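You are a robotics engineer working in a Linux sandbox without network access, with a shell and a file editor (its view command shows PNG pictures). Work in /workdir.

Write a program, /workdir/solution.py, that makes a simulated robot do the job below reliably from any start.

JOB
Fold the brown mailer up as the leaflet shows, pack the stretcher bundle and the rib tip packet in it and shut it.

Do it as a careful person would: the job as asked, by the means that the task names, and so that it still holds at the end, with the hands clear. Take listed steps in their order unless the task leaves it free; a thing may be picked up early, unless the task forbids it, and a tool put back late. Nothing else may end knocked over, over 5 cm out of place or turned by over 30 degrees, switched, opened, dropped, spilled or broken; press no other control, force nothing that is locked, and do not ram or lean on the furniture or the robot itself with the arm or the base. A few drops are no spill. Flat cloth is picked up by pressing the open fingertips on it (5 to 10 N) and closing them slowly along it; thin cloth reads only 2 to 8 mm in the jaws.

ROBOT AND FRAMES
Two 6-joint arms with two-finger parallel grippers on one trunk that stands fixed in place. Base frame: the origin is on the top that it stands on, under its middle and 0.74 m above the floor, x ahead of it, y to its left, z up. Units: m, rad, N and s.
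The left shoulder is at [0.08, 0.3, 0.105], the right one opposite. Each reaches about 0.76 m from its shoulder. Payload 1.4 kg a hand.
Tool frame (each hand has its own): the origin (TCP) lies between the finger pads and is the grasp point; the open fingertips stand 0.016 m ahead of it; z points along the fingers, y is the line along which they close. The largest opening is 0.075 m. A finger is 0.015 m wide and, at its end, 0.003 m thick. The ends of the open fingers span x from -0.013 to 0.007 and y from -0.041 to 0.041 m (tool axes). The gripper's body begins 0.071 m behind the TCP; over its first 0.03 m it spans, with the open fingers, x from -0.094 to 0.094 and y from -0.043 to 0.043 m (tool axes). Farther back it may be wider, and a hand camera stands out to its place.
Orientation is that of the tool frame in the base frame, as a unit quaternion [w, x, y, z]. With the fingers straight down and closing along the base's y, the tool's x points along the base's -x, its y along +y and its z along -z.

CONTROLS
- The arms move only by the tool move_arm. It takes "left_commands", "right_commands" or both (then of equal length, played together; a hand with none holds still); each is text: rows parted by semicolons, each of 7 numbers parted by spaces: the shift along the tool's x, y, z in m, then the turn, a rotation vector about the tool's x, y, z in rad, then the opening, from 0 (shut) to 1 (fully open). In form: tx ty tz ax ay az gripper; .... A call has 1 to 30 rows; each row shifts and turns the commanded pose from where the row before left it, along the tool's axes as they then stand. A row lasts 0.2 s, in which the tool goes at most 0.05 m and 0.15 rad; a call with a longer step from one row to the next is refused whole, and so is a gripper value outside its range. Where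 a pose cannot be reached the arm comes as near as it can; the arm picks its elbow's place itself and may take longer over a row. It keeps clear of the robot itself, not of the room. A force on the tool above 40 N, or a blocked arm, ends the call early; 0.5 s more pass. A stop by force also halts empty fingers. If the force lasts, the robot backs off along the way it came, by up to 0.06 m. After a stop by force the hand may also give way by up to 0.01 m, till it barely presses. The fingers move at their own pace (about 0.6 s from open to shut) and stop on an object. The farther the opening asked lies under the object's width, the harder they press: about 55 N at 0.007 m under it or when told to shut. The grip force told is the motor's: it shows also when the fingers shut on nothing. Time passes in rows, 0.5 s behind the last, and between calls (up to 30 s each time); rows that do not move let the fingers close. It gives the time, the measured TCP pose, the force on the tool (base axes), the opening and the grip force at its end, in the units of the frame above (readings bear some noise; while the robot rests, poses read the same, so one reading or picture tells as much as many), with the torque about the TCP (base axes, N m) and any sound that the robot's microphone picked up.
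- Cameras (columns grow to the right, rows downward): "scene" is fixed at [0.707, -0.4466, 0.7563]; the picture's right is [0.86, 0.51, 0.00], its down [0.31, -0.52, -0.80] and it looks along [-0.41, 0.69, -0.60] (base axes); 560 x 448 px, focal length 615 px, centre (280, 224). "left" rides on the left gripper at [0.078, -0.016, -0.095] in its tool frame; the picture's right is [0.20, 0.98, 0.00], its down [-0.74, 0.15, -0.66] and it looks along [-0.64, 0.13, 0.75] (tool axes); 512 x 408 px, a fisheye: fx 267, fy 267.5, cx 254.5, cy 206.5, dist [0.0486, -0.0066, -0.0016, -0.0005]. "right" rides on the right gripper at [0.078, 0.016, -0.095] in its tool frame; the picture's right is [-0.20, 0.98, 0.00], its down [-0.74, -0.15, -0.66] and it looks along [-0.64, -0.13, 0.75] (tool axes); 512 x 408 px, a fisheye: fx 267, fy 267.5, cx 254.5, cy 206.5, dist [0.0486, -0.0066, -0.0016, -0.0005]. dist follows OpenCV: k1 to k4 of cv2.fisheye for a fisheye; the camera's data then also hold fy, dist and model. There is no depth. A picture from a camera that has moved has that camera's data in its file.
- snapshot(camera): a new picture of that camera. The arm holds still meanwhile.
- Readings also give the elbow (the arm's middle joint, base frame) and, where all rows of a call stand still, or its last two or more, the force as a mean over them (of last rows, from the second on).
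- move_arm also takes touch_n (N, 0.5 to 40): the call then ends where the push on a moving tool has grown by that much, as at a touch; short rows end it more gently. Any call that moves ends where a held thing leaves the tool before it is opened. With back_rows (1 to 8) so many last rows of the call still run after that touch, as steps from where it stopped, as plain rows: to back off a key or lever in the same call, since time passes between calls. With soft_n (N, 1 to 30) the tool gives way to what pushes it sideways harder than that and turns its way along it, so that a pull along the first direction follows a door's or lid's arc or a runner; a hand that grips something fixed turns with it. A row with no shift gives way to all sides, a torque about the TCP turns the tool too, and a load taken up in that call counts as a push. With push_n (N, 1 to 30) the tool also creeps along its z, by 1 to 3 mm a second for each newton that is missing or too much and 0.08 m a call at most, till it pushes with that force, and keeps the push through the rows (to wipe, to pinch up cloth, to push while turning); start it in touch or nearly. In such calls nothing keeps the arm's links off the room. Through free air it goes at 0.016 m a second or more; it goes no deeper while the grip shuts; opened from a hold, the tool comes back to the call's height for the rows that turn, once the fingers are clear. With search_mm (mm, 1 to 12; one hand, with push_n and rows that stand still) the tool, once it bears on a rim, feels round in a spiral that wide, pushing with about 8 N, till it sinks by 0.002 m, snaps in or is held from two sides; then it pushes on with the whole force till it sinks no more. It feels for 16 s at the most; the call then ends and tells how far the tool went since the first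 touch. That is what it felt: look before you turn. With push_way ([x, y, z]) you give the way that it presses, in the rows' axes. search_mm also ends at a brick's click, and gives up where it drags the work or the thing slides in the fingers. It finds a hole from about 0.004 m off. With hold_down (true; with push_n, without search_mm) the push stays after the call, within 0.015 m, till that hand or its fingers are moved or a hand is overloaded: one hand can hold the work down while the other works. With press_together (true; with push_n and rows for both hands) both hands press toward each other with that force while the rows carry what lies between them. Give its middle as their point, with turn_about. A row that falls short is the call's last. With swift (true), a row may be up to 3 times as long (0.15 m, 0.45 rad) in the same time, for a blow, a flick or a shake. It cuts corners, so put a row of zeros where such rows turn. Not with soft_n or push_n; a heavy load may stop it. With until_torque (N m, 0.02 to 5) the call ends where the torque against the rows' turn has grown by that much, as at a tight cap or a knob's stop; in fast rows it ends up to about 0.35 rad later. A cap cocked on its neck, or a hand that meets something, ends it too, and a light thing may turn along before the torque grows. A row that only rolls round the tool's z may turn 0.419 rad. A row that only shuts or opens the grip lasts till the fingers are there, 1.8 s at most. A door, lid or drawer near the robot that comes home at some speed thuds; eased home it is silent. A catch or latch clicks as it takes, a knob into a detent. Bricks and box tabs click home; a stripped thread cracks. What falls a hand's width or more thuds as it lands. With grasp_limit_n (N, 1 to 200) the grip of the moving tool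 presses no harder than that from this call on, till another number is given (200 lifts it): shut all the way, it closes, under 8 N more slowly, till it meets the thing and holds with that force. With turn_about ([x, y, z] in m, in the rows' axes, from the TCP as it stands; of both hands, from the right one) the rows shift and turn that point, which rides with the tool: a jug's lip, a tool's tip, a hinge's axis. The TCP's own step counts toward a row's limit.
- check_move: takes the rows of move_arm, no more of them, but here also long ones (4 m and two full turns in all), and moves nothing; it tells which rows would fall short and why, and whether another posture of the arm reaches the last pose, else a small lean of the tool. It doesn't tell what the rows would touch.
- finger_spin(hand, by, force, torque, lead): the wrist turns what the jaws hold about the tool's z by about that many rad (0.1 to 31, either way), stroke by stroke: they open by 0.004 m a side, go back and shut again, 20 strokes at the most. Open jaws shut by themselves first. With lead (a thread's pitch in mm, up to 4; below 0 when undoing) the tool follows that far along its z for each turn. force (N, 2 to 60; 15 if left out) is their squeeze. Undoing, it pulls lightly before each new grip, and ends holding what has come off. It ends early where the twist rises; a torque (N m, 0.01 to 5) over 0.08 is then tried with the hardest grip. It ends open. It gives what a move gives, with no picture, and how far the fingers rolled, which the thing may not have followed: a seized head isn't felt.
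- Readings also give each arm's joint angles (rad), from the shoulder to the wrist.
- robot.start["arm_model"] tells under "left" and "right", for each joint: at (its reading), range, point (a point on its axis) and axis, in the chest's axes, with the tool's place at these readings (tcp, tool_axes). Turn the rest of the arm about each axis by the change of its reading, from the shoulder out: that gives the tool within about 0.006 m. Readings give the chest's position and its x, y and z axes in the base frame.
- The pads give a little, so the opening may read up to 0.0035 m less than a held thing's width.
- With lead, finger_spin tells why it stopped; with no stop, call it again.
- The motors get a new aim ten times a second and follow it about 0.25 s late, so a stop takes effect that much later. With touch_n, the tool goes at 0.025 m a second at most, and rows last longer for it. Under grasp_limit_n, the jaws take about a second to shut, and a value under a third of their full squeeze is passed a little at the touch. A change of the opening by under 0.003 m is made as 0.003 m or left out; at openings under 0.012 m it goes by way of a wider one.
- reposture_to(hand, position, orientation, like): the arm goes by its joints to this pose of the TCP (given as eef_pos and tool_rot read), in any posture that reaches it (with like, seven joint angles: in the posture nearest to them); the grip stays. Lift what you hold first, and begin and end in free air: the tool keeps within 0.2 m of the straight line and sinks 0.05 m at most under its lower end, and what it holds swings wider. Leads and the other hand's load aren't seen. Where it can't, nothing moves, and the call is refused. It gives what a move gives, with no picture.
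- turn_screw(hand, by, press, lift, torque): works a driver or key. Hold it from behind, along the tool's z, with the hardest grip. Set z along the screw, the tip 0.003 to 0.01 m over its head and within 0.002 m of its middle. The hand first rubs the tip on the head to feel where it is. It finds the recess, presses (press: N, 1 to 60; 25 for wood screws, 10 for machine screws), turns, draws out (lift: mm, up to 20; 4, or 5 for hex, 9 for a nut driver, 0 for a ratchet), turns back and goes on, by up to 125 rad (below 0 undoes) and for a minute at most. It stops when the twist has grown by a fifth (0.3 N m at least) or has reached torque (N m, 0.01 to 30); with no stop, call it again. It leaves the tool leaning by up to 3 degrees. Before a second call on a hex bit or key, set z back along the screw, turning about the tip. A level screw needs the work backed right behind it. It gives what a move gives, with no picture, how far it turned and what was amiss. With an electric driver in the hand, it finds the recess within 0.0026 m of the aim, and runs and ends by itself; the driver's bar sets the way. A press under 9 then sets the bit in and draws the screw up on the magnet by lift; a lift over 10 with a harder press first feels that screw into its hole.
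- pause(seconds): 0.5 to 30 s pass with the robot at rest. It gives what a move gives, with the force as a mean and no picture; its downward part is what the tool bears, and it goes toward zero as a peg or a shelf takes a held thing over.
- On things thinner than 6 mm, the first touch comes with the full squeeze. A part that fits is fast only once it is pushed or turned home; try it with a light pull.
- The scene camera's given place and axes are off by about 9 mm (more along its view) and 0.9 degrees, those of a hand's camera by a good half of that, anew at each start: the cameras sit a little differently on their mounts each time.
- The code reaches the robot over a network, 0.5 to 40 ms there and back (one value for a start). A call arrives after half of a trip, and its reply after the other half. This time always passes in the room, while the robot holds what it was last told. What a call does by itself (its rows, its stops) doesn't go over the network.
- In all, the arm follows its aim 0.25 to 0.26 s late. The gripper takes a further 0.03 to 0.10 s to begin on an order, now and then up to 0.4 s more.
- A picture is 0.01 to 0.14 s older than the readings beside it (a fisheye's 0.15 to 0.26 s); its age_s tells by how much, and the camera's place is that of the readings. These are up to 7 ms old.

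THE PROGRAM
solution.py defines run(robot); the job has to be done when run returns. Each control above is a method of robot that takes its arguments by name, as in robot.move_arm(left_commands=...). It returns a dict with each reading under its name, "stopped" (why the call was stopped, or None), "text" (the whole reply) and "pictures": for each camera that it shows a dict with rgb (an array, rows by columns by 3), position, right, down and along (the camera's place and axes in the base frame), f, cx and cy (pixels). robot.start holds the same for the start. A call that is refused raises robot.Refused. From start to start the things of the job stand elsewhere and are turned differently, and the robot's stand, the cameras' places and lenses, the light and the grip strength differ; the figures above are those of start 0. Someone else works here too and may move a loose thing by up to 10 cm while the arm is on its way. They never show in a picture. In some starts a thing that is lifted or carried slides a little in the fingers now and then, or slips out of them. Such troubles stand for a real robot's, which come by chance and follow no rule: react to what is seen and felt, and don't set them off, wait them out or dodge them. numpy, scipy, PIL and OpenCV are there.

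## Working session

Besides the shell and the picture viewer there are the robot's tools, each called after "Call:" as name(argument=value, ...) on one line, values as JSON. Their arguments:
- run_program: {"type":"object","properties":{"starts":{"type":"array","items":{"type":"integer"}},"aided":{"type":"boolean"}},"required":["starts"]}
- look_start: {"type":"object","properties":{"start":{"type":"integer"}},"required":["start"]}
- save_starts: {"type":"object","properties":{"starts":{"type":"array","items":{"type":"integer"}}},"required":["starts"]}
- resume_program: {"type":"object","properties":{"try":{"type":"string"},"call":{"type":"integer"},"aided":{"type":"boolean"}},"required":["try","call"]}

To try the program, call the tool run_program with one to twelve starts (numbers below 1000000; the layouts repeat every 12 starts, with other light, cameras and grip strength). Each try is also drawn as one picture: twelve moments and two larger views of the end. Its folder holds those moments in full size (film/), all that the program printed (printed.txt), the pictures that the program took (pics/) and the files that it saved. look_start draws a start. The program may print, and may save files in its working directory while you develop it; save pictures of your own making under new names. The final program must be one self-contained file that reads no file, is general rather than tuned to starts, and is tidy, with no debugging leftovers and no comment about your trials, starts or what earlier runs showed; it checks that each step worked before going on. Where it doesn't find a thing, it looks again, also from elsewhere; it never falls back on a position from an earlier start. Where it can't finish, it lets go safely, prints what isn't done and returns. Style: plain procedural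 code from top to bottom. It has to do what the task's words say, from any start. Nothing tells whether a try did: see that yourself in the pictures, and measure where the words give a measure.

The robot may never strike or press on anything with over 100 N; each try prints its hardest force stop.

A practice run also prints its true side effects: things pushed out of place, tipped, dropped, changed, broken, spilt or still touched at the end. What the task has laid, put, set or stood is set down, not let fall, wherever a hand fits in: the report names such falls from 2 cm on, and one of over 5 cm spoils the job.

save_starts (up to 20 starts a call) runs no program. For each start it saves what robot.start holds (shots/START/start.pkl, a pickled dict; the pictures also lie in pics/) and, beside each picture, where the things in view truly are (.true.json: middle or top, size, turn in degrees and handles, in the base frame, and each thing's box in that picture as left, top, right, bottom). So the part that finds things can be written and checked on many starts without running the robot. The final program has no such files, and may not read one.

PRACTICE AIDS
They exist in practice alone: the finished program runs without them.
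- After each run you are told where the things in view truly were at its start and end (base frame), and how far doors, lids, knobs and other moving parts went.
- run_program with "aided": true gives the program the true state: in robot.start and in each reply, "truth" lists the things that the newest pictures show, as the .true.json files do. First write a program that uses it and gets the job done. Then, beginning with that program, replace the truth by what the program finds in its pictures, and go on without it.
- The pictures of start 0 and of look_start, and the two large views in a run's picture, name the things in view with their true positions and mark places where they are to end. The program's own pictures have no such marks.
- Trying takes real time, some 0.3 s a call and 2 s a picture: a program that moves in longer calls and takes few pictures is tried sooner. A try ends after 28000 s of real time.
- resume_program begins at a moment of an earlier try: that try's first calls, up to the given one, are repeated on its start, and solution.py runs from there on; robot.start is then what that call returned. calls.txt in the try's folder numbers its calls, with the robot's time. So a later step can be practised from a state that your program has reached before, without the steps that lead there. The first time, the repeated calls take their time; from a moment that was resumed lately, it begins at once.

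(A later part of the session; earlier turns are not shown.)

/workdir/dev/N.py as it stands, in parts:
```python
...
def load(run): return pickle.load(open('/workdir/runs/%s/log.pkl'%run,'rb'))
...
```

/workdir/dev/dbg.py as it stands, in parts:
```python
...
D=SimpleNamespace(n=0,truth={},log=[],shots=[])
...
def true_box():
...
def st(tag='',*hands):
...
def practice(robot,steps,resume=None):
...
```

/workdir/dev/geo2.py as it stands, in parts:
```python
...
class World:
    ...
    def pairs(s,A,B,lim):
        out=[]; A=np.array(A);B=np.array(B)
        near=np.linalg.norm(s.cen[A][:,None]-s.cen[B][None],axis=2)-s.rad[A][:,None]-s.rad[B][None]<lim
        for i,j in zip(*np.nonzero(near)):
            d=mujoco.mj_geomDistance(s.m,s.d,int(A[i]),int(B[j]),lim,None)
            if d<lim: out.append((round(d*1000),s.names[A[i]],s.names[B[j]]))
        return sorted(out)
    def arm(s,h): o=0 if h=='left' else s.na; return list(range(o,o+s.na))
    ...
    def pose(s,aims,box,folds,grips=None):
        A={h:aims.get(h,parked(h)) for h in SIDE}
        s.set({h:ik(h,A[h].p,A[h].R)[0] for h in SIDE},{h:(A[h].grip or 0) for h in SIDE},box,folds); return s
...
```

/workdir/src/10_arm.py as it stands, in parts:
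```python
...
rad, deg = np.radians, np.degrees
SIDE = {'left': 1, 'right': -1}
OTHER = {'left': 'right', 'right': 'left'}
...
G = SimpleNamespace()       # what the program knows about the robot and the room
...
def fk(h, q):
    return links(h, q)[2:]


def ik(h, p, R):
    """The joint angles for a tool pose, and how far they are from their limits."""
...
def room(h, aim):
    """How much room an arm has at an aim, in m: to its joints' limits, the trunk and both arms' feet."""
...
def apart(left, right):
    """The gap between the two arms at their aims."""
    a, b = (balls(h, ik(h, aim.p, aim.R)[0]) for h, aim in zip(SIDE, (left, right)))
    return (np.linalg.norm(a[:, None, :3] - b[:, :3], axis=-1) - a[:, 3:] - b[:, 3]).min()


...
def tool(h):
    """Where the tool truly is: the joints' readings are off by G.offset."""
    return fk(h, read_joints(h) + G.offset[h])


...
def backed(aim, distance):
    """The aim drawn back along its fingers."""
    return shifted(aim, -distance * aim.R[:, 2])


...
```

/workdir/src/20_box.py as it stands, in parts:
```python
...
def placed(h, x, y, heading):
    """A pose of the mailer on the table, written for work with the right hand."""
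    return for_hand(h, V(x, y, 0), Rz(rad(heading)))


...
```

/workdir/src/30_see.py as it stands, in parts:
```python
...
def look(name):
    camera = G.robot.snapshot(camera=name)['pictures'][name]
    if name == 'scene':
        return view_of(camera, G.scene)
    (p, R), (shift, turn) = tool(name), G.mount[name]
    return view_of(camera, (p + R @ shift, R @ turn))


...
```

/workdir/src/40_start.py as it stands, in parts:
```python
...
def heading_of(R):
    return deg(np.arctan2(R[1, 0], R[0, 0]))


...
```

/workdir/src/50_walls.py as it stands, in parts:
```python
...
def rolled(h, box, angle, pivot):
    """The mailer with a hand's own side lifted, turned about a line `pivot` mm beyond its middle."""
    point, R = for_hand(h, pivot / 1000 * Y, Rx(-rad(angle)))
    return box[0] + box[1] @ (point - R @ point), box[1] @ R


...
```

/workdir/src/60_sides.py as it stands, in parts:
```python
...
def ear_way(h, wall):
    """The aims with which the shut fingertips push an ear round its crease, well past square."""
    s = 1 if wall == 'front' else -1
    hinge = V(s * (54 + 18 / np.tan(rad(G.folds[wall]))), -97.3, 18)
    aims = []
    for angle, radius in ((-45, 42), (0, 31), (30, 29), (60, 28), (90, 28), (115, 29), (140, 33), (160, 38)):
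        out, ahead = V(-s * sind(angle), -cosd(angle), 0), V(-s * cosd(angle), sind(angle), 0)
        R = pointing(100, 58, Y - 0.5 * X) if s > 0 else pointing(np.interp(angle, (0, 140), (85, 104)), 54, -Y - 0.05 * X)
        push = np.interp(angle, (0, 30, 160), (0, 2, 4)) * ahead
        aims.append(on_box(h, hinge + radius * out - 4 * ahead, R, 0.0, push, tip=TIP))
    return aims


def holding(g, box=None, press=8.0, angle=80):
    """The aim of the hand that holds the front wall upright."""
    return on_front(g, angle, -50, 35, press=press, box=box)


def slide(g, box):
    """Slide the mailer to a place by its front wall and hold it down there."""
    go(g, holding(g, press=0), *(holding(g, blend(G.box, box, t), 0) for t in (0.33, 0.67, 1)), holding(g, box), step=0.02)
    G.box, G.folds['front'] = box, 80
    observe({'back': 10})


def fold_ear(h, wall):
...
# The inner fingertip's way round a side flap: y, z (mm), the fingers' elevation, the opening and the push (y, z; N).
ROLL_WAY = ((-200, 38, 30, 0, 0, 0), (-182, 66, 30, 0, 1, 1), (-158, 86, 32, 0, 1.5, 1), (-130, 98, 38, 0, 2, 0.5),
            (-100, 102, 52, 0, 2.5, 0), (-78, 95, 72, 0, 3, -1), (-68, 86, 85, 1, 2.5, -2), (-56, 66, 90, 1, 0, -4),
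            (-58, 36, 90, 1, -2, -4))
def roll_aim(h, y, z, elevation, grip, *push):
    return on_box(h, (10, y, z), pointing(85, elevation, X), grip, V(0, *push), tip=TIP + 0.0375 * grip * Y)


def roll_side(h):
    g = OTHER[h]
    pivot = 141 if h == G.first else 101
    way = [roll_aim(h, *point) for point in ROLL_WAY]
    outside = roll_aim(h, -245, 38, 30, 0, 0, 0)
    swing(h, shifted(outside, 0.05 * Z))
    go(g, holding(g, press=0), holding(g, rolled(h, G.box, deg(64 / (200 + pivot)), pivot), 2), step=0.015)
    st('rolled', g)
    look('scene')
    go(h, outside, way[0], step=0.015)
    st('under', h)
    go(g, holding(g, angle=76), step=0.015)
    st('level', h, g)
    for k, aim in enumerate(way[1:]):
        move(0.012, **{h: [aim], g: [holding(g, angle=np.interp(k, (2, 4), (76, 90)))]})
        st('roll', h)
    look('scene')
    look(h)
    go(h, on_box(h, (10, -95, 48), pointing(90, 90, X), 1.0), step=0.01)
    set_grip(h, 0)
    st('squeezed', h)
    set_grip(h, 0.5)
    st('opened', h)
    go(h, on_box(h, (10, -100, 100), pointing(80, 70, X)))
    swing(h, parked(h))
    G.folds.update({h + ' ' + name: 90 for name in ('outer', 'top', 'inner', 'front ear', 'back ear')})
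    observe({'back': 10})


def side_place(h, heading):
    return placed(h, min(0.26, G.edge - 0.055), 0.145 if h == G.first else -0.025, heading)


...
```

View /workdir/runs/025_start5/film.png

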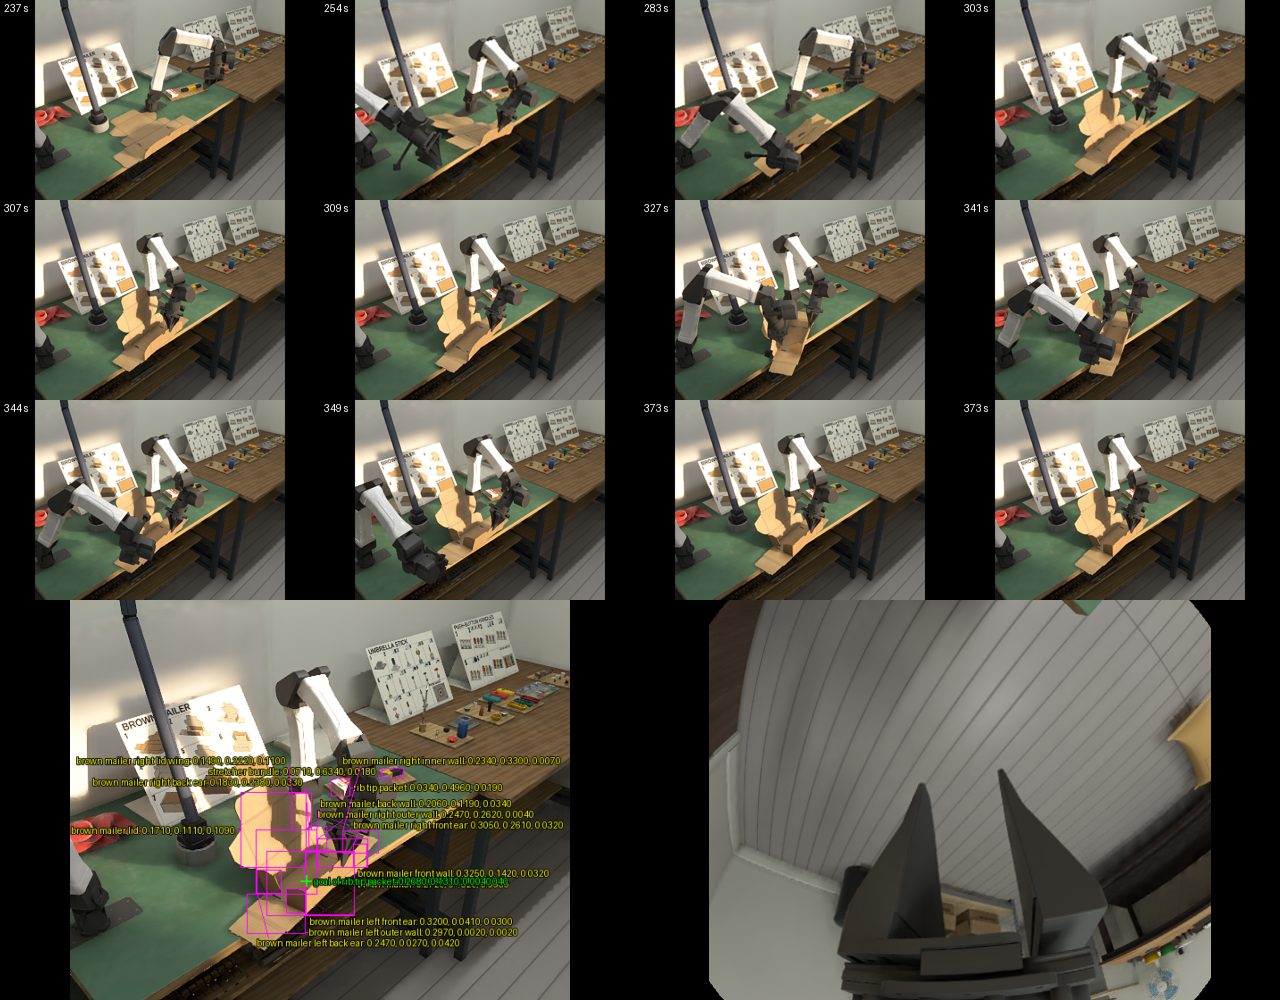

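```bash
cd /workdir && cat runs/025_start5/printed.txt | head -20; ls runs/025_start5 runs/025_start5/pics; cat dev/replay.py dev/N.py
```

```text
   see: err [-4  4 -3] [ 1  0 -1] fw-4
143 at ear box 255,138,2 th 13 pitch -0 roll -1 |fw=84 bw=70 Lfe=-6 Rfe=-6 | r tip [  91 -125   27] err [3 0 8] 1deg w0.0
144 ear box 251,140,0 th 12 |fw=84 bw=70 Lfe=-6 Rfe=108 | r tip [ 43 -98  26] err [9 5 3] 3deg w0.0
145 ear box 255,140,0 th 15 |fw=84 bw=70 Lfe=-6 Rfe=160 | r tip [ 46 -75  27] err [10 -9  5] 2deg w0.0
   see: err [ 3 -3  3] [-1 -1  1] 
147 == fe done box 255,140,0 th 15 |fw=84 bw=70 Lfe=-6 Rfe=83
   see: err [-2  4  0] [ 0  0 -1] 
151 at ear box 252,139,0 th 32 |fw=83 bw=69 Lfe=-6 Rfe=83 | r tip [ -90 -127   22] err [ 4 -3  4] 1deg w0.0
152 ear box 252,139,0 th 32 |fw=83 bw=81 Lfe=-6 Rfe=83 Rbe=82 | r tip [ -37 -102   18] err [-4  0  0] 1deg w0.0
153 ear box 252,139,0 th 32 |fw=82 bw=60 Lfe=-6 Rfe=83 Rbe=172 | r tip [-56 -61  16] err [-11   2  -2] 3deg w0.0
   see: err [2 2 0] [0 0 1] Rbe-3
155 == be done box 252,139,0 th 32 |fw=82 bw=60 Lfe=-6 Rfe=83 Rbe=88?
   see: err [0 2 0] [ 0 -1  0] fw-4
159 rolled box 255,139,17 th 10 pitch -0 roll -7 |fw=81 bw=61 Lfe=-6 Low=3 Lwt=3 Rfe=83? Rbe=88? | l tip [59 47 36] err [ 1  0 -2] 1deg w2.4
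161 under box 255,157,5 th 11 pitch -1 roll -2 |fw=80 bw=62 Lfe=-6 Low=2 Rfe=83 Rbe=88 Row=3 Rwt=8 Riw=8 | r tip [  14 -227   20] err [ 8 -9 -4] 2deg w0.0
162 level box 261,143,9 th 10 pitch 14 roll 2 |fw=93 bw=62 Lfe=-6 Rfe=83 Rbe=88 | r tip [   5 -204   36] err [ 7 -3 -2] 2deg w0.0 | l tip [51 46 34] err [5 3 2] 2deg w2.4
163 roll box 261,142,9 th 10 pitch 14 roll 2 |fw=93 bw=62 Lfe=-6 Rfe=83 Rbe=88 | r tip [ -10 -181   61] err [-1 -1 -4] 1deg w0.0
164 roll box 262,142,9 th 10 pitch 14 roll 2 |fw=93 bw=62 Lfe=-6 Rfe=83 Rbe=88 | r tip [ -18 -154   84] err [-3  1  1] 2deg w0.0
165 roll box 262,142,9 th 10 pitch 14 roll 2 |fw=92 bw=62 Lfe=-6 Rfe=83 Rbe=88 | r tip [ -21 -125   93] err [-2  2 -1] 2deg w0.0
166 roll box 263,139,6 th 11 pitch 9 roll 2 |fw=93 bw=62 Lfe=-6 Rfe=83 Rbe=88 | r tip [-14 -88 105] err [-2  7  6] 3deg w0.0
runs/025_start5:
calls.txt
film
film.png
log.pkl
pics
printed.txt
s147.pkl
s155.pkl
s178.pkl
solution.py

runs/025_start5/pics:
171_scene.json
171_scene.png
173_scene.json
173_scene.png
180_scene.json
180_scene.png
182_scene.json
182_scene.png
188_scene.json
188_scene.png
190_scene.json
190_scene.png
193_scene.json
193_scene.png
204_scene.json
204_scene.png
205_right.json
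205_right.png
211_scene.json
211_scene.png
from geo2 import *
import sys
def replay(run,ns,views=((130,35),(90,5)),span=0.45,hands=SIDE):
    d=load(run); S=d['shots'][-1]['state']; G.__dict__.update(S); w=World(); w.edge=G.edge; ims=[]
    for e in d['log']:
        if e['n'] in ns:
            G.reply=e['r']; D.truth=e['truth']; box=true_box()
            w.set({h:read_joints(h)+G.offset[h] for h in SIDE},{h:width(h)/0.075 for h in SIDE},box,true_folds())
            print(e['n'],' | '.join(h[0]+': '+w.report(h,lim=0.005) for h in hands))
            for v in views: ims.append(w.draw(*v,c=box[0]+V(-0.02,0,0.08),span=span,label=str(e['n']),size=380))
    if ims: sheet(ims,4)
if __name__=='__main__': replay(sys.argv[1],[int(a) for a in sys.argv[2:]])
import glob,json,pickle
for _f in sorted(glob.glob('/workdir/src/[1-8]*.py'))+['/workdir/dev/dbg.py']: exec(compile(open(_f).read(),_f,'exec'))
def load(run): return pickle.load(open('/workdir/runs/%s/log.pkl'%run,'rb'))
def restore(s):
    G.__dict__.update(s['state']); G.aim={h:Aim(*a) for h,a in G.aim.items()}; D.truth=s['truth']; n=s['name']
    if n=='scene': return view_of(s['camera'],G.scene)
    (p,R),(sh,t)=tool(n),G.mount[n]; return view_of(s['camera'],(p+R@sh,R@t))
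def overlay(view,box,folds,scale=1,col=(255,0,255),im=None):
    if im is None: im=cv2.resize(view.camera['rgb'],None,fx=scale,fy=scale,interpolation=cv2.INTER_CUBIC)
    for k,(p,R) in panel_poses(box,folds).items():
        o=PANELS[k].outline; pts=np.vstack([np.linspace(a,b,12) for a,b in zip(o,np.roll(o,-1,0))])
        uv=(project(view,np.column_stack([pts,np.full(len(pts),CARD/2)])@R.T+p)+0.5)*scale-0.5
        for a,b in zip(uv[:-1],uv[1:]):
            if max(np.abs(a).max(),np.abs(b).max())<700*scale: cv2.line(im,tuple((a*16).astype(int)),tuple((b*16).astype(int)),col,1,cv2.LINE_AA,4)
    return im
def sheet(ims,cols,path='/workdir/pics/m.png',size=None):
    H,W=size or ims[0].shape[:2]; ims=[cv2.resize(i,(W,H),interpolation=cv2.INTER_AREA) for i in ims]
    ims=ims+[ims[0]*0+255]*(-len(ims)%cols); cv2.imwrite(path,np.vstack([np.hstack(ims[i:i+cols]) for i in range(0,len(ims),cols)])[...,::-1])
```

```bash
cd /workdir/dev && cat geo2.py | head -90; cat > v1.py <<'E'
from geo2 import *
s=pickle.load(open('/workdir/runs/025_start5/s155.pkl','rb')); s.pop('n'); D.truth=s.pop('truth'); G.__dict__.update(s)
print('edge',G.edge,G.dbg_shift)
for x in (0.255,0.24,0.225):
  for th in (10,15):
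    G.box=placed('right',x,0.145,th)
    print(x,th,'hold',round(1000*room('left',holding('left'))),[ (z,e,round(1000*room('right',roll_aim('right',-245,z,e,0,0,0))),round(1000*room('right',roll_aim('right',-200,z,e,0,0,0)))) for z,e in ((38,30),(20,30),(12,30),(12,35))])
E
python3 v1.py
```

```text
from N import *
import mujoco
from scipy.spatial import ConvexHull
Rot=Rotation
def frames(h,q):
    s=SIDE[h]; P,A,p,R=links(h,q); R1=Rz(-s*q[0]); R2=R1@Ry(q[1]); R3=R2@Ry(q[2]); R4=R3@Ry(q[3])
    return [(P[1],R2),(P[2],R3),(P[3],R4),(P[4],R4),(p,R)]
def box_pts(x,y,z): return np.array([(a,b,c) for a in x for b in y for c in z],float)
def cyl_pts(ax,c,r,l0,l1,n=10):
    a=np.arange(n)*2*np.pi/n; e=np.eye(3); u,v=e[(ax+1)%3],e[(ax+2)%3]
    return np.vstack([np.array(c)+l*e[ax]+r*(np.cos(a)[:,None]*u+np.sin(a)[:,None]*v) for l in (l0,l1)])
def finger_parts(sg,w):
    def slab(prof):
        th=lambda z:np.interp(z,[-0.071,-0.058,-0.014,0.016],[0.023,0.023,0.0066,0.002])
        return np.array([(x,sg*(w/2+t),z) for x,z in prof for t in (0,th(z))])
    return [slab([(0.007,0.0155),(-0.004,0.0155),(-0.013,0.007),(-0.029,-0.014),(0.007,-0.014)]),
            slab([(0.007,-0.014),(-0.029,-0.014),(-0.06,-0.04),(-0.06,-0.071),(0.007,-0.071),(0.007,-0.058)]),
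            slab([(-0.06,-0.04),(-0.094,-0.052),(-0.094,-0.071),(-0.06,-0.071)])]
def arm_parts(h,q,g):
    s=SIDE[h]; F=frames(h,q); out=[('base',cyl_pts(2,(0.06,0.3*s,0),0.036,0,0.07))]
    def add(n,i,P): out.append((n,P@F[i][1].T+F[i][0]))
    add('sh',0,cyl_pts(1,(0,0,0),0.036,-0.035,0.035))
    add('upper',0,box_pts((-0.028,0.028),(-0.028,0.028),(0.02,0.25)))
    add('elbow',1,cyl_pts(1,(0,0,0),0.036,-0.035,0.035))
    add('elbow',1,np.vstack([box_pts((-0.03,0.03),(-0.03,0.03),(0,)),box_pts((-0.085,-0.035),(-0.03,0.03),(0.03,0.07))]))
    add('fore',1,box_pts((-0.085,-0.035),(-0.025,0.025),(0.05,0.22)))
    add('j4',2,cyl_pts(1,(0,0,0),0.031,-0.034,0.034))
    add('l4',2,np.vstack([box_pts((-0.028,0.028),(-0.034,0.034),(0,)),box_pts((-0.05,0.0),(-0.03,0.03),(0.04,))]))
    add('j5',2,cyl_pts(0,(0,0,WRIST),0.031,-0.098,-0.035))
    add('j6',4,cyl_pts(2,(-0.044,0,0),0.031,-0.2,-0.095))
    add('plate',4,box_pts((-0.094,0.009),(-0.043,0.043),(-0.1,-0.071)))
    add('cam',4,box_pts((0.072,0.097),(-0.016*s-0.011,-0.016*s+0.011),(-0.117,-0.093)))
    add('stick',4,np.vstack([box_pts((0.075,),(-0.016*s-0.005,-0.016*s+0.005),(-0.11,-0.1)),box_pts((-0.015,),(-0.005,0.005),(-0.118,-0.108))]))
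    for sg in (1,-1):
        for i,P in enumerate(finger_parts(sg,g*0.075)): add('f%d%s'%(i,'+' if sg>0 else '-'),4,P)
    return out
Q0=V(0,0.4,1.3,1.4,np.pi/2,0)
def panel_pts(k):
    poly=PANELS[k].outline; return np.vstack([np.column_stack([poly,np.full(len(poly),z)]) for z in (0,CARD)])
class World:
    def __init__(s):
        s.parts=[(h[0].upper()+'.'+n,P) for h in SIDE for n,P in arm_parts(h,Q0,0)]+[(k,panel_pts(k)) for k in PANELS]
        s.parts+=[('trunk',cyl_pts(2,(0,0,0),0.048,0,0.075)),('pole',cyl_pts(2,(0,0,0),0.022,0.07,0.8))]
        x='<mujoco><asset>'+''.join('<mesh name="m%d" vertex="%s"/>'%(i,' '.join(map(str,(P-P.mean(0)).ravel()))) for i,(n,P) in enumerate(s.parts))+'</asset><worldbody>'
        x+=''.join('<body mocap="true"><geom type="mesh" mesh="m%d"/></body>'%i for i in range(len(s.parts)))+'</worldbody></mujoco>'
        s.m=mujoco.MjModel.from_xml_string(x); s.d=mujoco.MjData(s.m); s.names=[n for n,_ in s.parts]
        s.na=len(arm_parts('left',Q0,0)); s.cur=[P for _,P in s.parts]; s.rad=np.array([np.linalg.norm(P-P.mean(0),axis=1).max() for P in s.cur])
        s.pinv=[np.linalg.pinv(P-P.mean(0)) for P in s.cur]; s.edge=0.33
    def set(s,q,g,box,ang):
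        F=panel_poses(box,ang)
        s.cur=[P for h in SIDE for _,P in arm_parts(h,q[h],g[h])]+[panel_pts(k)@F[k][1].T+F[k][0] for k in PANELS]+[P for _,P in s.parts[-2:]]
        s.cen=np.array([P.mean(0) for P in s.cur]); Rs=np.array([(pi@(P-m)).T for pi,P,m in zip(s.pinv,s.cur,s.cen)])
        s.d.mocap_pos[:]=s.cen; s.d.mocap_quat[:]=Rot.from_matrix(Rs).as_quat()[:,[3,0,1,2]]; mujoco.mj_kinematics(s.m,s.d)
    def pairs(s,A,B,lim):
        out=[]; A=np.array(A);B=np.array(B)
        near=np.linalg.norm(s.cen[A][:,None]-s.cen[B][None],axis=2)-s.rad[A][:,None]-s.rad[B][None]<lim
        for i,j in zip(*np.nonzero(near)):
            d=mujoco.mj_geomDistance(s.m,s.d,int(A[i]),int(B[j]),lim,None)
            if d<lim: out.append((round(d*1000),s.names[A[i]],s.names[B[j]]))
        return sorted(out)
    def arm(s,h): o=0 if h=='left' else s.na; return list(range(o,o+s.na))
    def armarm(s,lim=0.06): return s.pairs(s.arm('left'),s.arm('right'),lim)
    def armself(s,h,lim=0.04): a=s.arm(h); return s.pairs(a[6:],a[:3]+[len(s.names)-2,len(s.names)-1],lim)+s.pairs(a[9:],a[3:5],lim)
    def armbox(s,h,lim=0.01): return s.pairs(s.arm(h)[1:],range(2*s.na,2*s.na+len(PANELS)),lim)
    def armtable(s,h):
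        return sorted((round(P[P[:,0]<s.edge,2].min()*1000),s.names[i]) for i in s.arm(h)[1:] for P in [s.cur[i]] if (P[:,0]<s.edge).any())
    def draw(s,az,el,c=(0.25,0,0.08),size=420,span=0.6,label=''):
        f=V(np.cos(rad(az))*np.cos(rad(el)),np.sin(rad(az))*np.cos(rad(el)),-np.sin(rad(el))); r=unit(np.cross(f,V(0,0,1))); d=np.cross(f,r); M=np.column_stack([r,d,f])
        im=np.full((size,size,3),255,np.uint8); Z=np.full((size,size),1e9); k=size/span
        tb=box_pts((-0.2,s.edge),(-0.45,0.75),(-0.02,-0.0005))
        for n,P in list(zip(s.names,s.cur))+[('table',tb)]:
            col=V(*((90,110,200) if n[:2]=='L.' else (200,100,100) if n[:2]=='R.' else (120,170,120) if n=='table' else (130,130,130) if n in('trunk','pole') else (215,170,100)))
            X=(P-c)@M*k+[size/2,size/2,0]; H=ConvexHull(X)
            for t,e in zip(H.simplices,H.equations):
                if e[2]>=-1e-3: continue
                T=X[t]; x0,y0=np.clip(np.floor(T[:,:2].min(0)).astype(int),0,size); x1,y1=np.clip(np.ceil(T[:,:2].max(0)).astype(int)+1,0,size)
                if x1<=x0 or y1<=y0: continue
                m=np.zeros((y1-y0,x1-x0),np.uint8); cv2.fillConvexPoly(m,((T[:,:2]-[x0,y0])*16).astype(np.int32),1,8,4)
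                yy,xx=np.mgrid[y0:y1,x0:x1]; z=np.clip(-(e[0]*xx+e[1]*yy+e[3])/e[2],T[:,2].min(),T[:,2].max()); w=(m>0)&(z<Z[y0:y1,x0:x1])
                Z[y0:y1,x0:x1][w]=z[w]; im[y0:y1,x0:x1][w]=np.clip(col*(0.65+0.45*np.dot(e[:3],unit(V(-0.4,-0.5,-0.75)))),0,255)
        im[np.abs(cv2.Laplacian(np.minimum(Z,1e4),-1))>4]//=2
        cv2.putText(im,label,(4,14),0,0.45,(0,0,0),1); return im
    def pose(s,aims,box,folds,grips=None):
        A={h:aims.get(h,parked(h)) for h in SIDE}
        s.set({h:ik(h,A[h].p,A[h].R)[0] for h in SIDE},{h:(A[h].grip or 0) for h in SIDE},box,folds); return s
    def report(s,h,skip=(),lim=0.012):
        seen={}
        for d,a,b in s.armbox(h,lim):
            if b not in skip: seen.setdefault(b,'%s/%s %d'%(a[2:],sname(b) if b!='bottom' else 'base',d))
        t=s.armtable(h)[0]
edge 0.29500000000000043 [-0.01073166  0.00337462  0.        ]
0.255 10 hold 116 [(38, 30, 81, 99), (20, 30, 81, 99), (12, 30, 81, 99), (12, 35, 83, 102)]
0.255 15 hold 100 [(38, 30, 109, 120), (20, 30, 109, 120), (12, 30, 109, 120), (12, 35, 110, 122)]
0.24 10 hold 102 [(38, 30, 68, 88), (20, 30, 68, 88), (12, 30, 68, 88), (12, 35, 70, 91)]
0.24 15 hold 86 [(38, 30, 95, 108), (20, 30, 95, 108), (12, 30, 95, 108), (12, 35, 97, 110)]
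0.225 10 hold 87 [(38, 30, 55, 77), (20, 30, 55, 77), (12, 30, 55, 77), (12, 35, 58, 80)]
0.225 15 hold 71 [(38, 30, 82, 96), (20, 30, 82, 96), (12, 30, 82, 96), (12, 35, 83, 99)]
```

```bash
cd /workdir/dev && cat > v2.py <<'E'
from geo2 import *
d=load('025_start5'); G.__dict__.update(d['shots'][0]['state'])
for e in d['log']:
    if e['n']>165: break
    G.reply=e['r']; D.truth=e['truth']; c,B=true_box(); p,R=tool('left'); pc,Rc=e['command']['left']; 
    print(e['n'],(c*1000).round(),round(heading_of(B)),'tcp',(p*1000).round(),'in box',(B.T@(p-c)*1000).round(),'cmd',(fk('left',ik('left',pc,Rc)[0]+G.offset['left'])[0]*1000).round(),np.round(e['r']['left_contact_force'],0))
print(holding('left',placed('right',0.24,0.145,15)).p)
E
python3 v2.py; cat replay.py >/dev/null; python3 replay.py 025_start5 159 161 162
```

```text
139 [255. 137.   3.] 13 tcp [298. 207.  49.] in box [58. 57. 48.] cmd [280. 218.  32.] [ 2. -3. 11.]
141 [255. 138.   2.] 13 tcp [298. 207.  49.] in box [58. 56. 48.] cmd [280. 218.  32.] [ 2. -2. 10.]
142 [255. 138.   2.] 13 tcp [298. 207.  49.] in box [58. 56. 48.] cmd [280. 218.  32.] [ 2. -2. 10.]
143 [255. 138.   2.] 13 tcp [298. 207.  49.] in box [58. 56. 48.] cmd [280. 218.  32.] [ 2. -2.  9.]
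144 [251. 140.   0.] 12 tcp [296. 207.  48.] in box [58. 56. 48.] cmd [280. 218.  32.] [ 2. -1. 10.]
145 [255. 140.   0.] 15 tcp [297. 209.  48.] in box [58. 56. 48.] cmd [280. 218.  32.] [1. 0. 9.]
146 [255. 140.   0.] 15 tcp [297. 209.  48.] in box [57. 56. 48.] cmd [280. 218.  32.] [ 2.  0. 10.]
148 [252. 139.   0.] 32 tcp [274. 219.  48.] in box [60. 56. 48.] cmd [251. 229.  31.] [ 5. -1. 12.]
150 [252. 139.   0.] 32 tcp [274. 219.  48.] in box [61. 56. 48.] cmd [251. 229.  31.] [ 2. -1. 11.]
151 [252. 139.   0.] 32 tcp [274. 219.  48.] in box [61. 56. 48.] cmd [251. 229.  31.] [ 2. -1. 10.]
152 [252. 139.   0.] 32 tcp [274. 219.  47.] in box [61. 56. 47.] cmd [251. 229.  31.] [ 0.  1. 12.]
153 [252. 139.   0.] 32 tcp [274. 219.  47.] in box [61. 56. 47.] cmd [251. 229.  31.] [1. 0. 9.]
154 [252. 139.   0.] 32 tcp [274. 219.  47.] in box [61. 56. 47.] cmd [251. 229.  31.] [ 0.  0. 12.]
156 [253. 139.   0.] 11 tcp [301. 204.  47.] in box [58. 54. 48.] cmd [287. 214.  32.] [-3. -0.  7.]
158 [253. 139.   0.] 11 tcp [300. 204.  47.] in box [58. 54. 48.] cmd [287. 214.  32.] [-3.  2.  7.]
159 [255. 139.  17.] 10 tcp [304. 210.  58.] in box [61. 55. 49.] cmd [302. 212.  57.] [ 4. -0.  2.]
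161 [255. 157.   5.] 11 tcp [303. 223.  52.] in box [60. 53. 49.] cmd [302. 212.  57.] [1. 3. 1.]
162 [261. 143.   9.] 10 tcp [313. 205.  44.] in box [51. 53. 47.] cmd [306. 209.  30.] [-3.  4.  6.]
163 [261. 142.   9.] 10 tcp [313. 205.  44.] in box [51. 54. 48.] cmd [306. 209.  30.] [-2.  2.  7.]
164 [262. 142.   9.] 10 tcp [313. 204.  44.] in box [50. 54. 47.] cmd [306. 209.  30.] [-1.  2.  7.]
165 [262. 142.   9.] 10 tcp [313. 204.  44.] in box [50. 54. 47.] cmd [306. 209.  30.] [-2.  3.  7.]
[0.28659922 0.20925003 0.04483154]
159 l: sh/Llw -6 f0+/fw -1 | r: 
161 l: sh/Llw -8 f0+/fw -3 | r: f0+/Riw 0
162 l: f0+/fw -2 | r: 
```

View /workdir/pics/m.png

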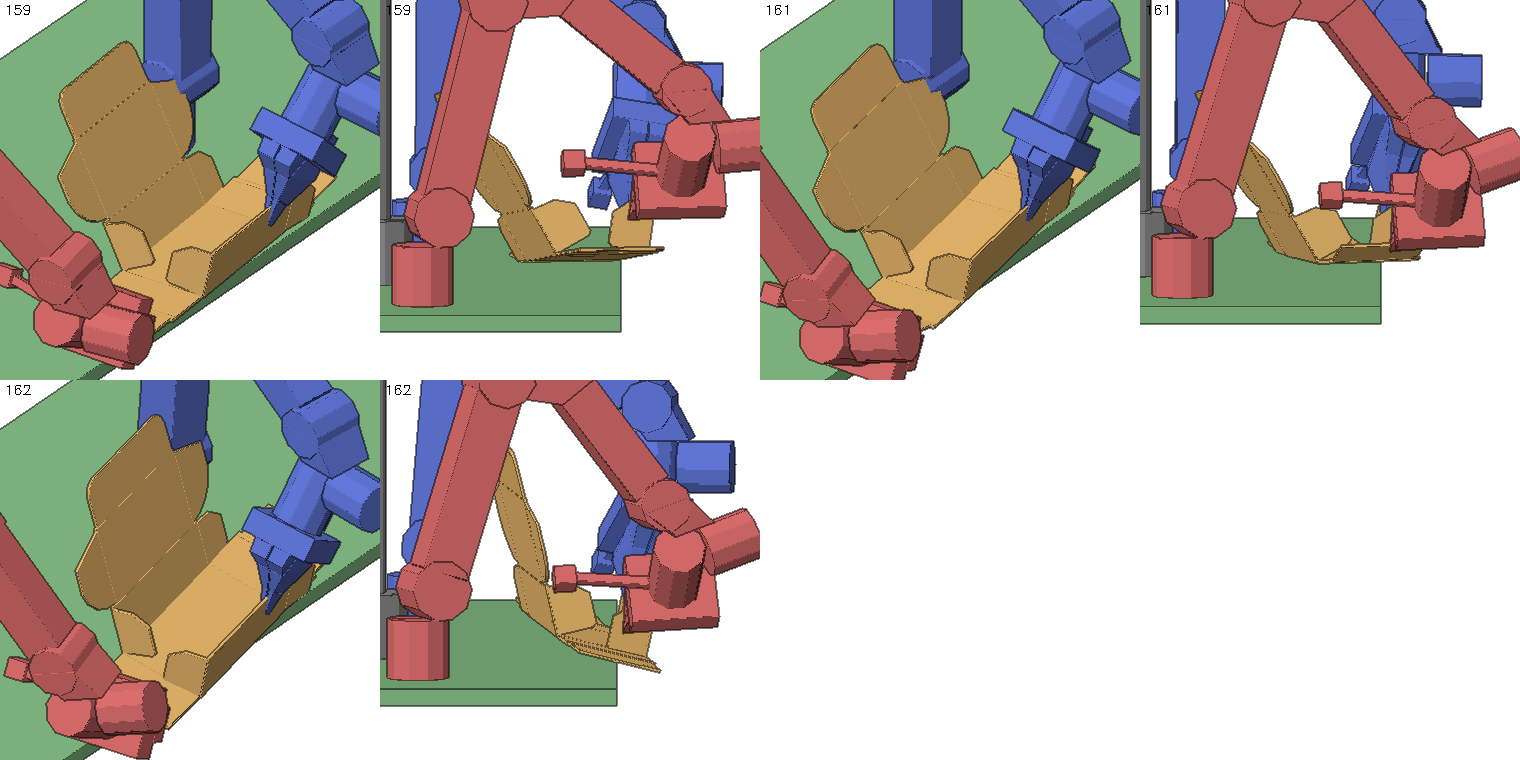

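```bash
cd /workdir/dev && sed -n 90,110p geo2.py; cat > v3.py <<'E'
from geo2 import *
w=World(); G.offset={h:np.zeros(6) for h in SIDE}; G.first='right'
def rooms(x,y,th,step,second):
    G.box=placed('right',x,y,th); G.folds={'front':80,'back':70}
    aims={'fe':lambda:ear_way('right','front'),'be':lambda:ear_way('right','back'),'roll':lambda:[roll_aim('right',-245,18,30,0,0,0)]+[roll_aim('right',*p) for p in ROLL_WAY]}[step]()
    aims=[backed(aims[0],0.06)]+aims
    H=holding('left')
    F=dict(G.folds)
    if second: F.update({'left '+n:90 for n in ('outer','top','inner','front ear','back ear')},back=85)
    w.pose({'left':H},G.box,F); c=[d for d,a,b in w.pairs(w.arm('left')[1:4]+[len(w.names)-2,len(w.names)-1],[i for i,n in enumerate(w.names) if n in ('lid','tuck','left wing','right wing','left back ear')],0.05)]
    return min(room('right',a) for a in aims),room('left',H),min(apart(H,a) for a in aims),min(c+[50])/1000
for step,ths in (('fe',(-10,0,10,20)),('be',(15,25,33,40)),('roll',(0,8,16,24))):
  print(step,ths)
  for x in (0.205,0.23,0.26):
    for y in (-0.025,0.04,0.09,0.145):
        print(x,y,' | '.join('%4d %4d %4d %3d'%tuple(1000*v for v in rooms(x,y,th,step,y<0)) for th in ths))
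E
python3 v3.py
```

```text
        t=s.armtable(h)[0]
        return ' '.join(seen.values())+(' table %s %d'%(t[1][2:],t[0]) if t[0]<12 else '')
def jm(h,a):
    q,m=ik(h,a.p,a.R); d=np.minimum(q-JOINT_LOW,JOINT_HIGH-q); return 'J%d:%d/r%d'%(d.argmin()+1,deg(m),1000*room(h,a))
fe (-10, 0, 10, 20)
0.205 -0.025   12  174   31  50 |   48  141   31  50 |   16  109   31  50 |  -20   82   31  50
0.205 0.04   48  144   31  41 |   79  111   31  50 |   77   77   31  50 |   31   45   31  50
0.205 0.09   82  130   31  31 |  111   98   31  16 |  115   65   31  31 |   66   32   31  50
0.205 0.145  104  108   31   0 |  123   91   31  -5 |  141   67   31 -12 |   98   35   31  13
0.23 -0.025   35  179   31  50 |   51  162   31  50 |   10  130   31  50 |  -27  101   31  50
0.23 0.04   67  159   31  50 |  100  134   31  50 |   66  101   31  50 |   22   68   31  50
0.23 0.09  100  136   31  49 |  130  123   31  35 |  104   90   31  34 |   55   56   31  50
0.23 0.145  126  106   31   9 |  148  115   31  17 |  134   91   31  -2 |   82   59   31  11
0.26 -0.025   64  161   31  50 |   44  188   31  50 |    3  155   31  50 |  -34  125   31  50
0.26 0.04   92  144   31  50 |  104  163   31  50 |   56  129   31  50 |   12   97   31  50
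0.26 0.09  122  123   31  50 |  143  152   31  50 |   91  120   31  50 |   43   86   31  50
0.26 0.145  154   96   31  19 |  163  124   31   0 |  115  121   31   0 |   55   89   31  15
be (15, 25, 33, 40)
0.205 -0.025  -31   95   73  50 |    8   70   73  50 |   38   55   73  49 |   55   48   73  36
0.205 0.04  -24   61   73  50 |   32   31   73  48 |   66   10   73  40 |   86   -3   73  35
0.205 0.09  -63   48   73  44 |   10   15   73  50 |   64   -9   73  50 |  105  -29   73  50
0.205 0.145  -99   51   73   0 |  -27   19   73  26 |   27   -7   73  44 |   71  -30   73  50
0.23 -0.025   -6  115   73  50 |   32   88   73  50 |   62   72   73  50 |   51   62   73  50
0.23 0.04    2   84   73  50 |   54   53   73  50 |   88   31   73  50 |   79   16   73  50
0.23 0.09  -43   73   73  42 |   28   40   73  50 |   79   14   73  50 |  102   -5   73  50
0.23 0.145  -81   75   73  -2 |  -10   43   73   0 |   43   16   73  44 |   85   -6   73  50
0.26 -0.025   23  140   73  50 |   60  112   73  50 |   61   93   73  50 |   43   81   73  50
0.26 0.04   22  113   73  50 |   82   81   73  50 |   93   58   73  50 |   69   41   73  50
0.26 0.09  -22  103   73  50 |   46   70   73  50 |   95   44   73  50 |   90   23   73  50
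0.26 0.145  -60  105   73  17 |    8   72   73  23 |   59   45   73  44 |   95   22   73  50
roll (0, 8, 16, 24)
0.205 -0.025  -52  141   25  50 |  -15  116   32  50 |  -21   92   35  50 |  -52   72   41  50
0.205 0.04  -52  111   18  50 |   -5   84   25  50 |   25   58   33  50 |   -9   34   36  49
0.205 0.09  -57   98   15  16 |    0   72   21  26 |   49   45   29  47 |   29   18   36  50
0.205 0.145  -39   91   12  -5 |    5   73   18 -17 |   44   48   25   3 |   31   22   32  24
0.23 -0.025  -27  162   28  50 |   -3  136   36  50 |  -30  112   40  50 |  -68   91   43  50
0.23 0.04  -27  134   21  50 |   18  107   28  50 |   17   81   36  50 |  -24   56   41  50
0.23 0.09  -32  123   17  35 |   24   96   24  32 |   64   70   31  44 |   13   43   39  50
0.23 0.145  -18  115   14  17 |   29   97   20   2 |   32   72   27   0 |   16   46   35   0
0.26 -0.025    2  188   32  50 |   -9  162   40  50 |  -45  137   43  50 |  -94  114   43  50
0.26 0.04    2  163   24  50 |   45  136   31  50 |    5  109   39  50 |  -46   84   43  50
0.26 0.09   -2  152   19  50 |   53  126   27  50 |   51  100   34  50 |   -8   73   42  50
0.26 0.145    8  124   16   0 |   30  127   23  28 |   13  102   30  15 |  -12   75   38  21
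```

```bash
cd /workdir && python3 - <<'E'
s=open('src/60_sides.py').read()
s=s.replace("push = np.interp(angle, (0, 30, 160), (0, 2, 4)) * ahead","push = np.interp(angle, (0, 30, 160), (0, 2, 4 if s > 0 else 2.5)) * ahead")
s=s.replace("ROLL_WAY = ((-200, 38, 30, 0, 0, 0), (-182, 66,","ROLL_WAY = ((-197, 16, 30, 0, 0, 0), (-192, 45, 30, 0, 0, 1), (-180, 68,")
s=s.replace("outside = roll_aim(h, -245, 38, 30, 0, 0, 0)","outside = roll_aim(h, -245, 22, 30, 0, 0, 0)")
s=s.replace("rolled(h, G.box, deg(64 / (200 + pivot)), pivot), 2), step=0.015)","rolled(h, G.box, 17, pivot), 0.5), step=0.015)")
s=s.replace("np.interp(k, (2, 4), (76, 90))","np.interp(k, (3, 5), (78, 88))").replace("angle=76","angle=78")
s=s.replace("return placed(h, min(0.26, G.edge - 0.055), 0.145 if h == G.first else -0.025, heading)","return placed(h, min(0.26, G.edge - 0.08), 0.09 if h == G.first else -0.025, heading)")
s=s.replace("""    st('rolled', g)
    look('scene')
""","""    st('rolled', g)
""")
open('src/60_sides.py','w').write(s)
E
cat > dev/x1.py <<'E'
def fe(): slide(OTHER[G.first],side_place(G.first,7)); fold_ear(G.first,'front')
def be(): slide(OTHER[G.first],side_place(G.first,28)); fold_ear(G.first,'back')
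def side(): slide(OTHER[G.first],side_place(G.first,14)); roll_side(G.first)
def run(robot): practice(robot,[fe,be,side],'024_start5/s138')
E
dev/mk dev/x1.py
```

```text
(no output)
```

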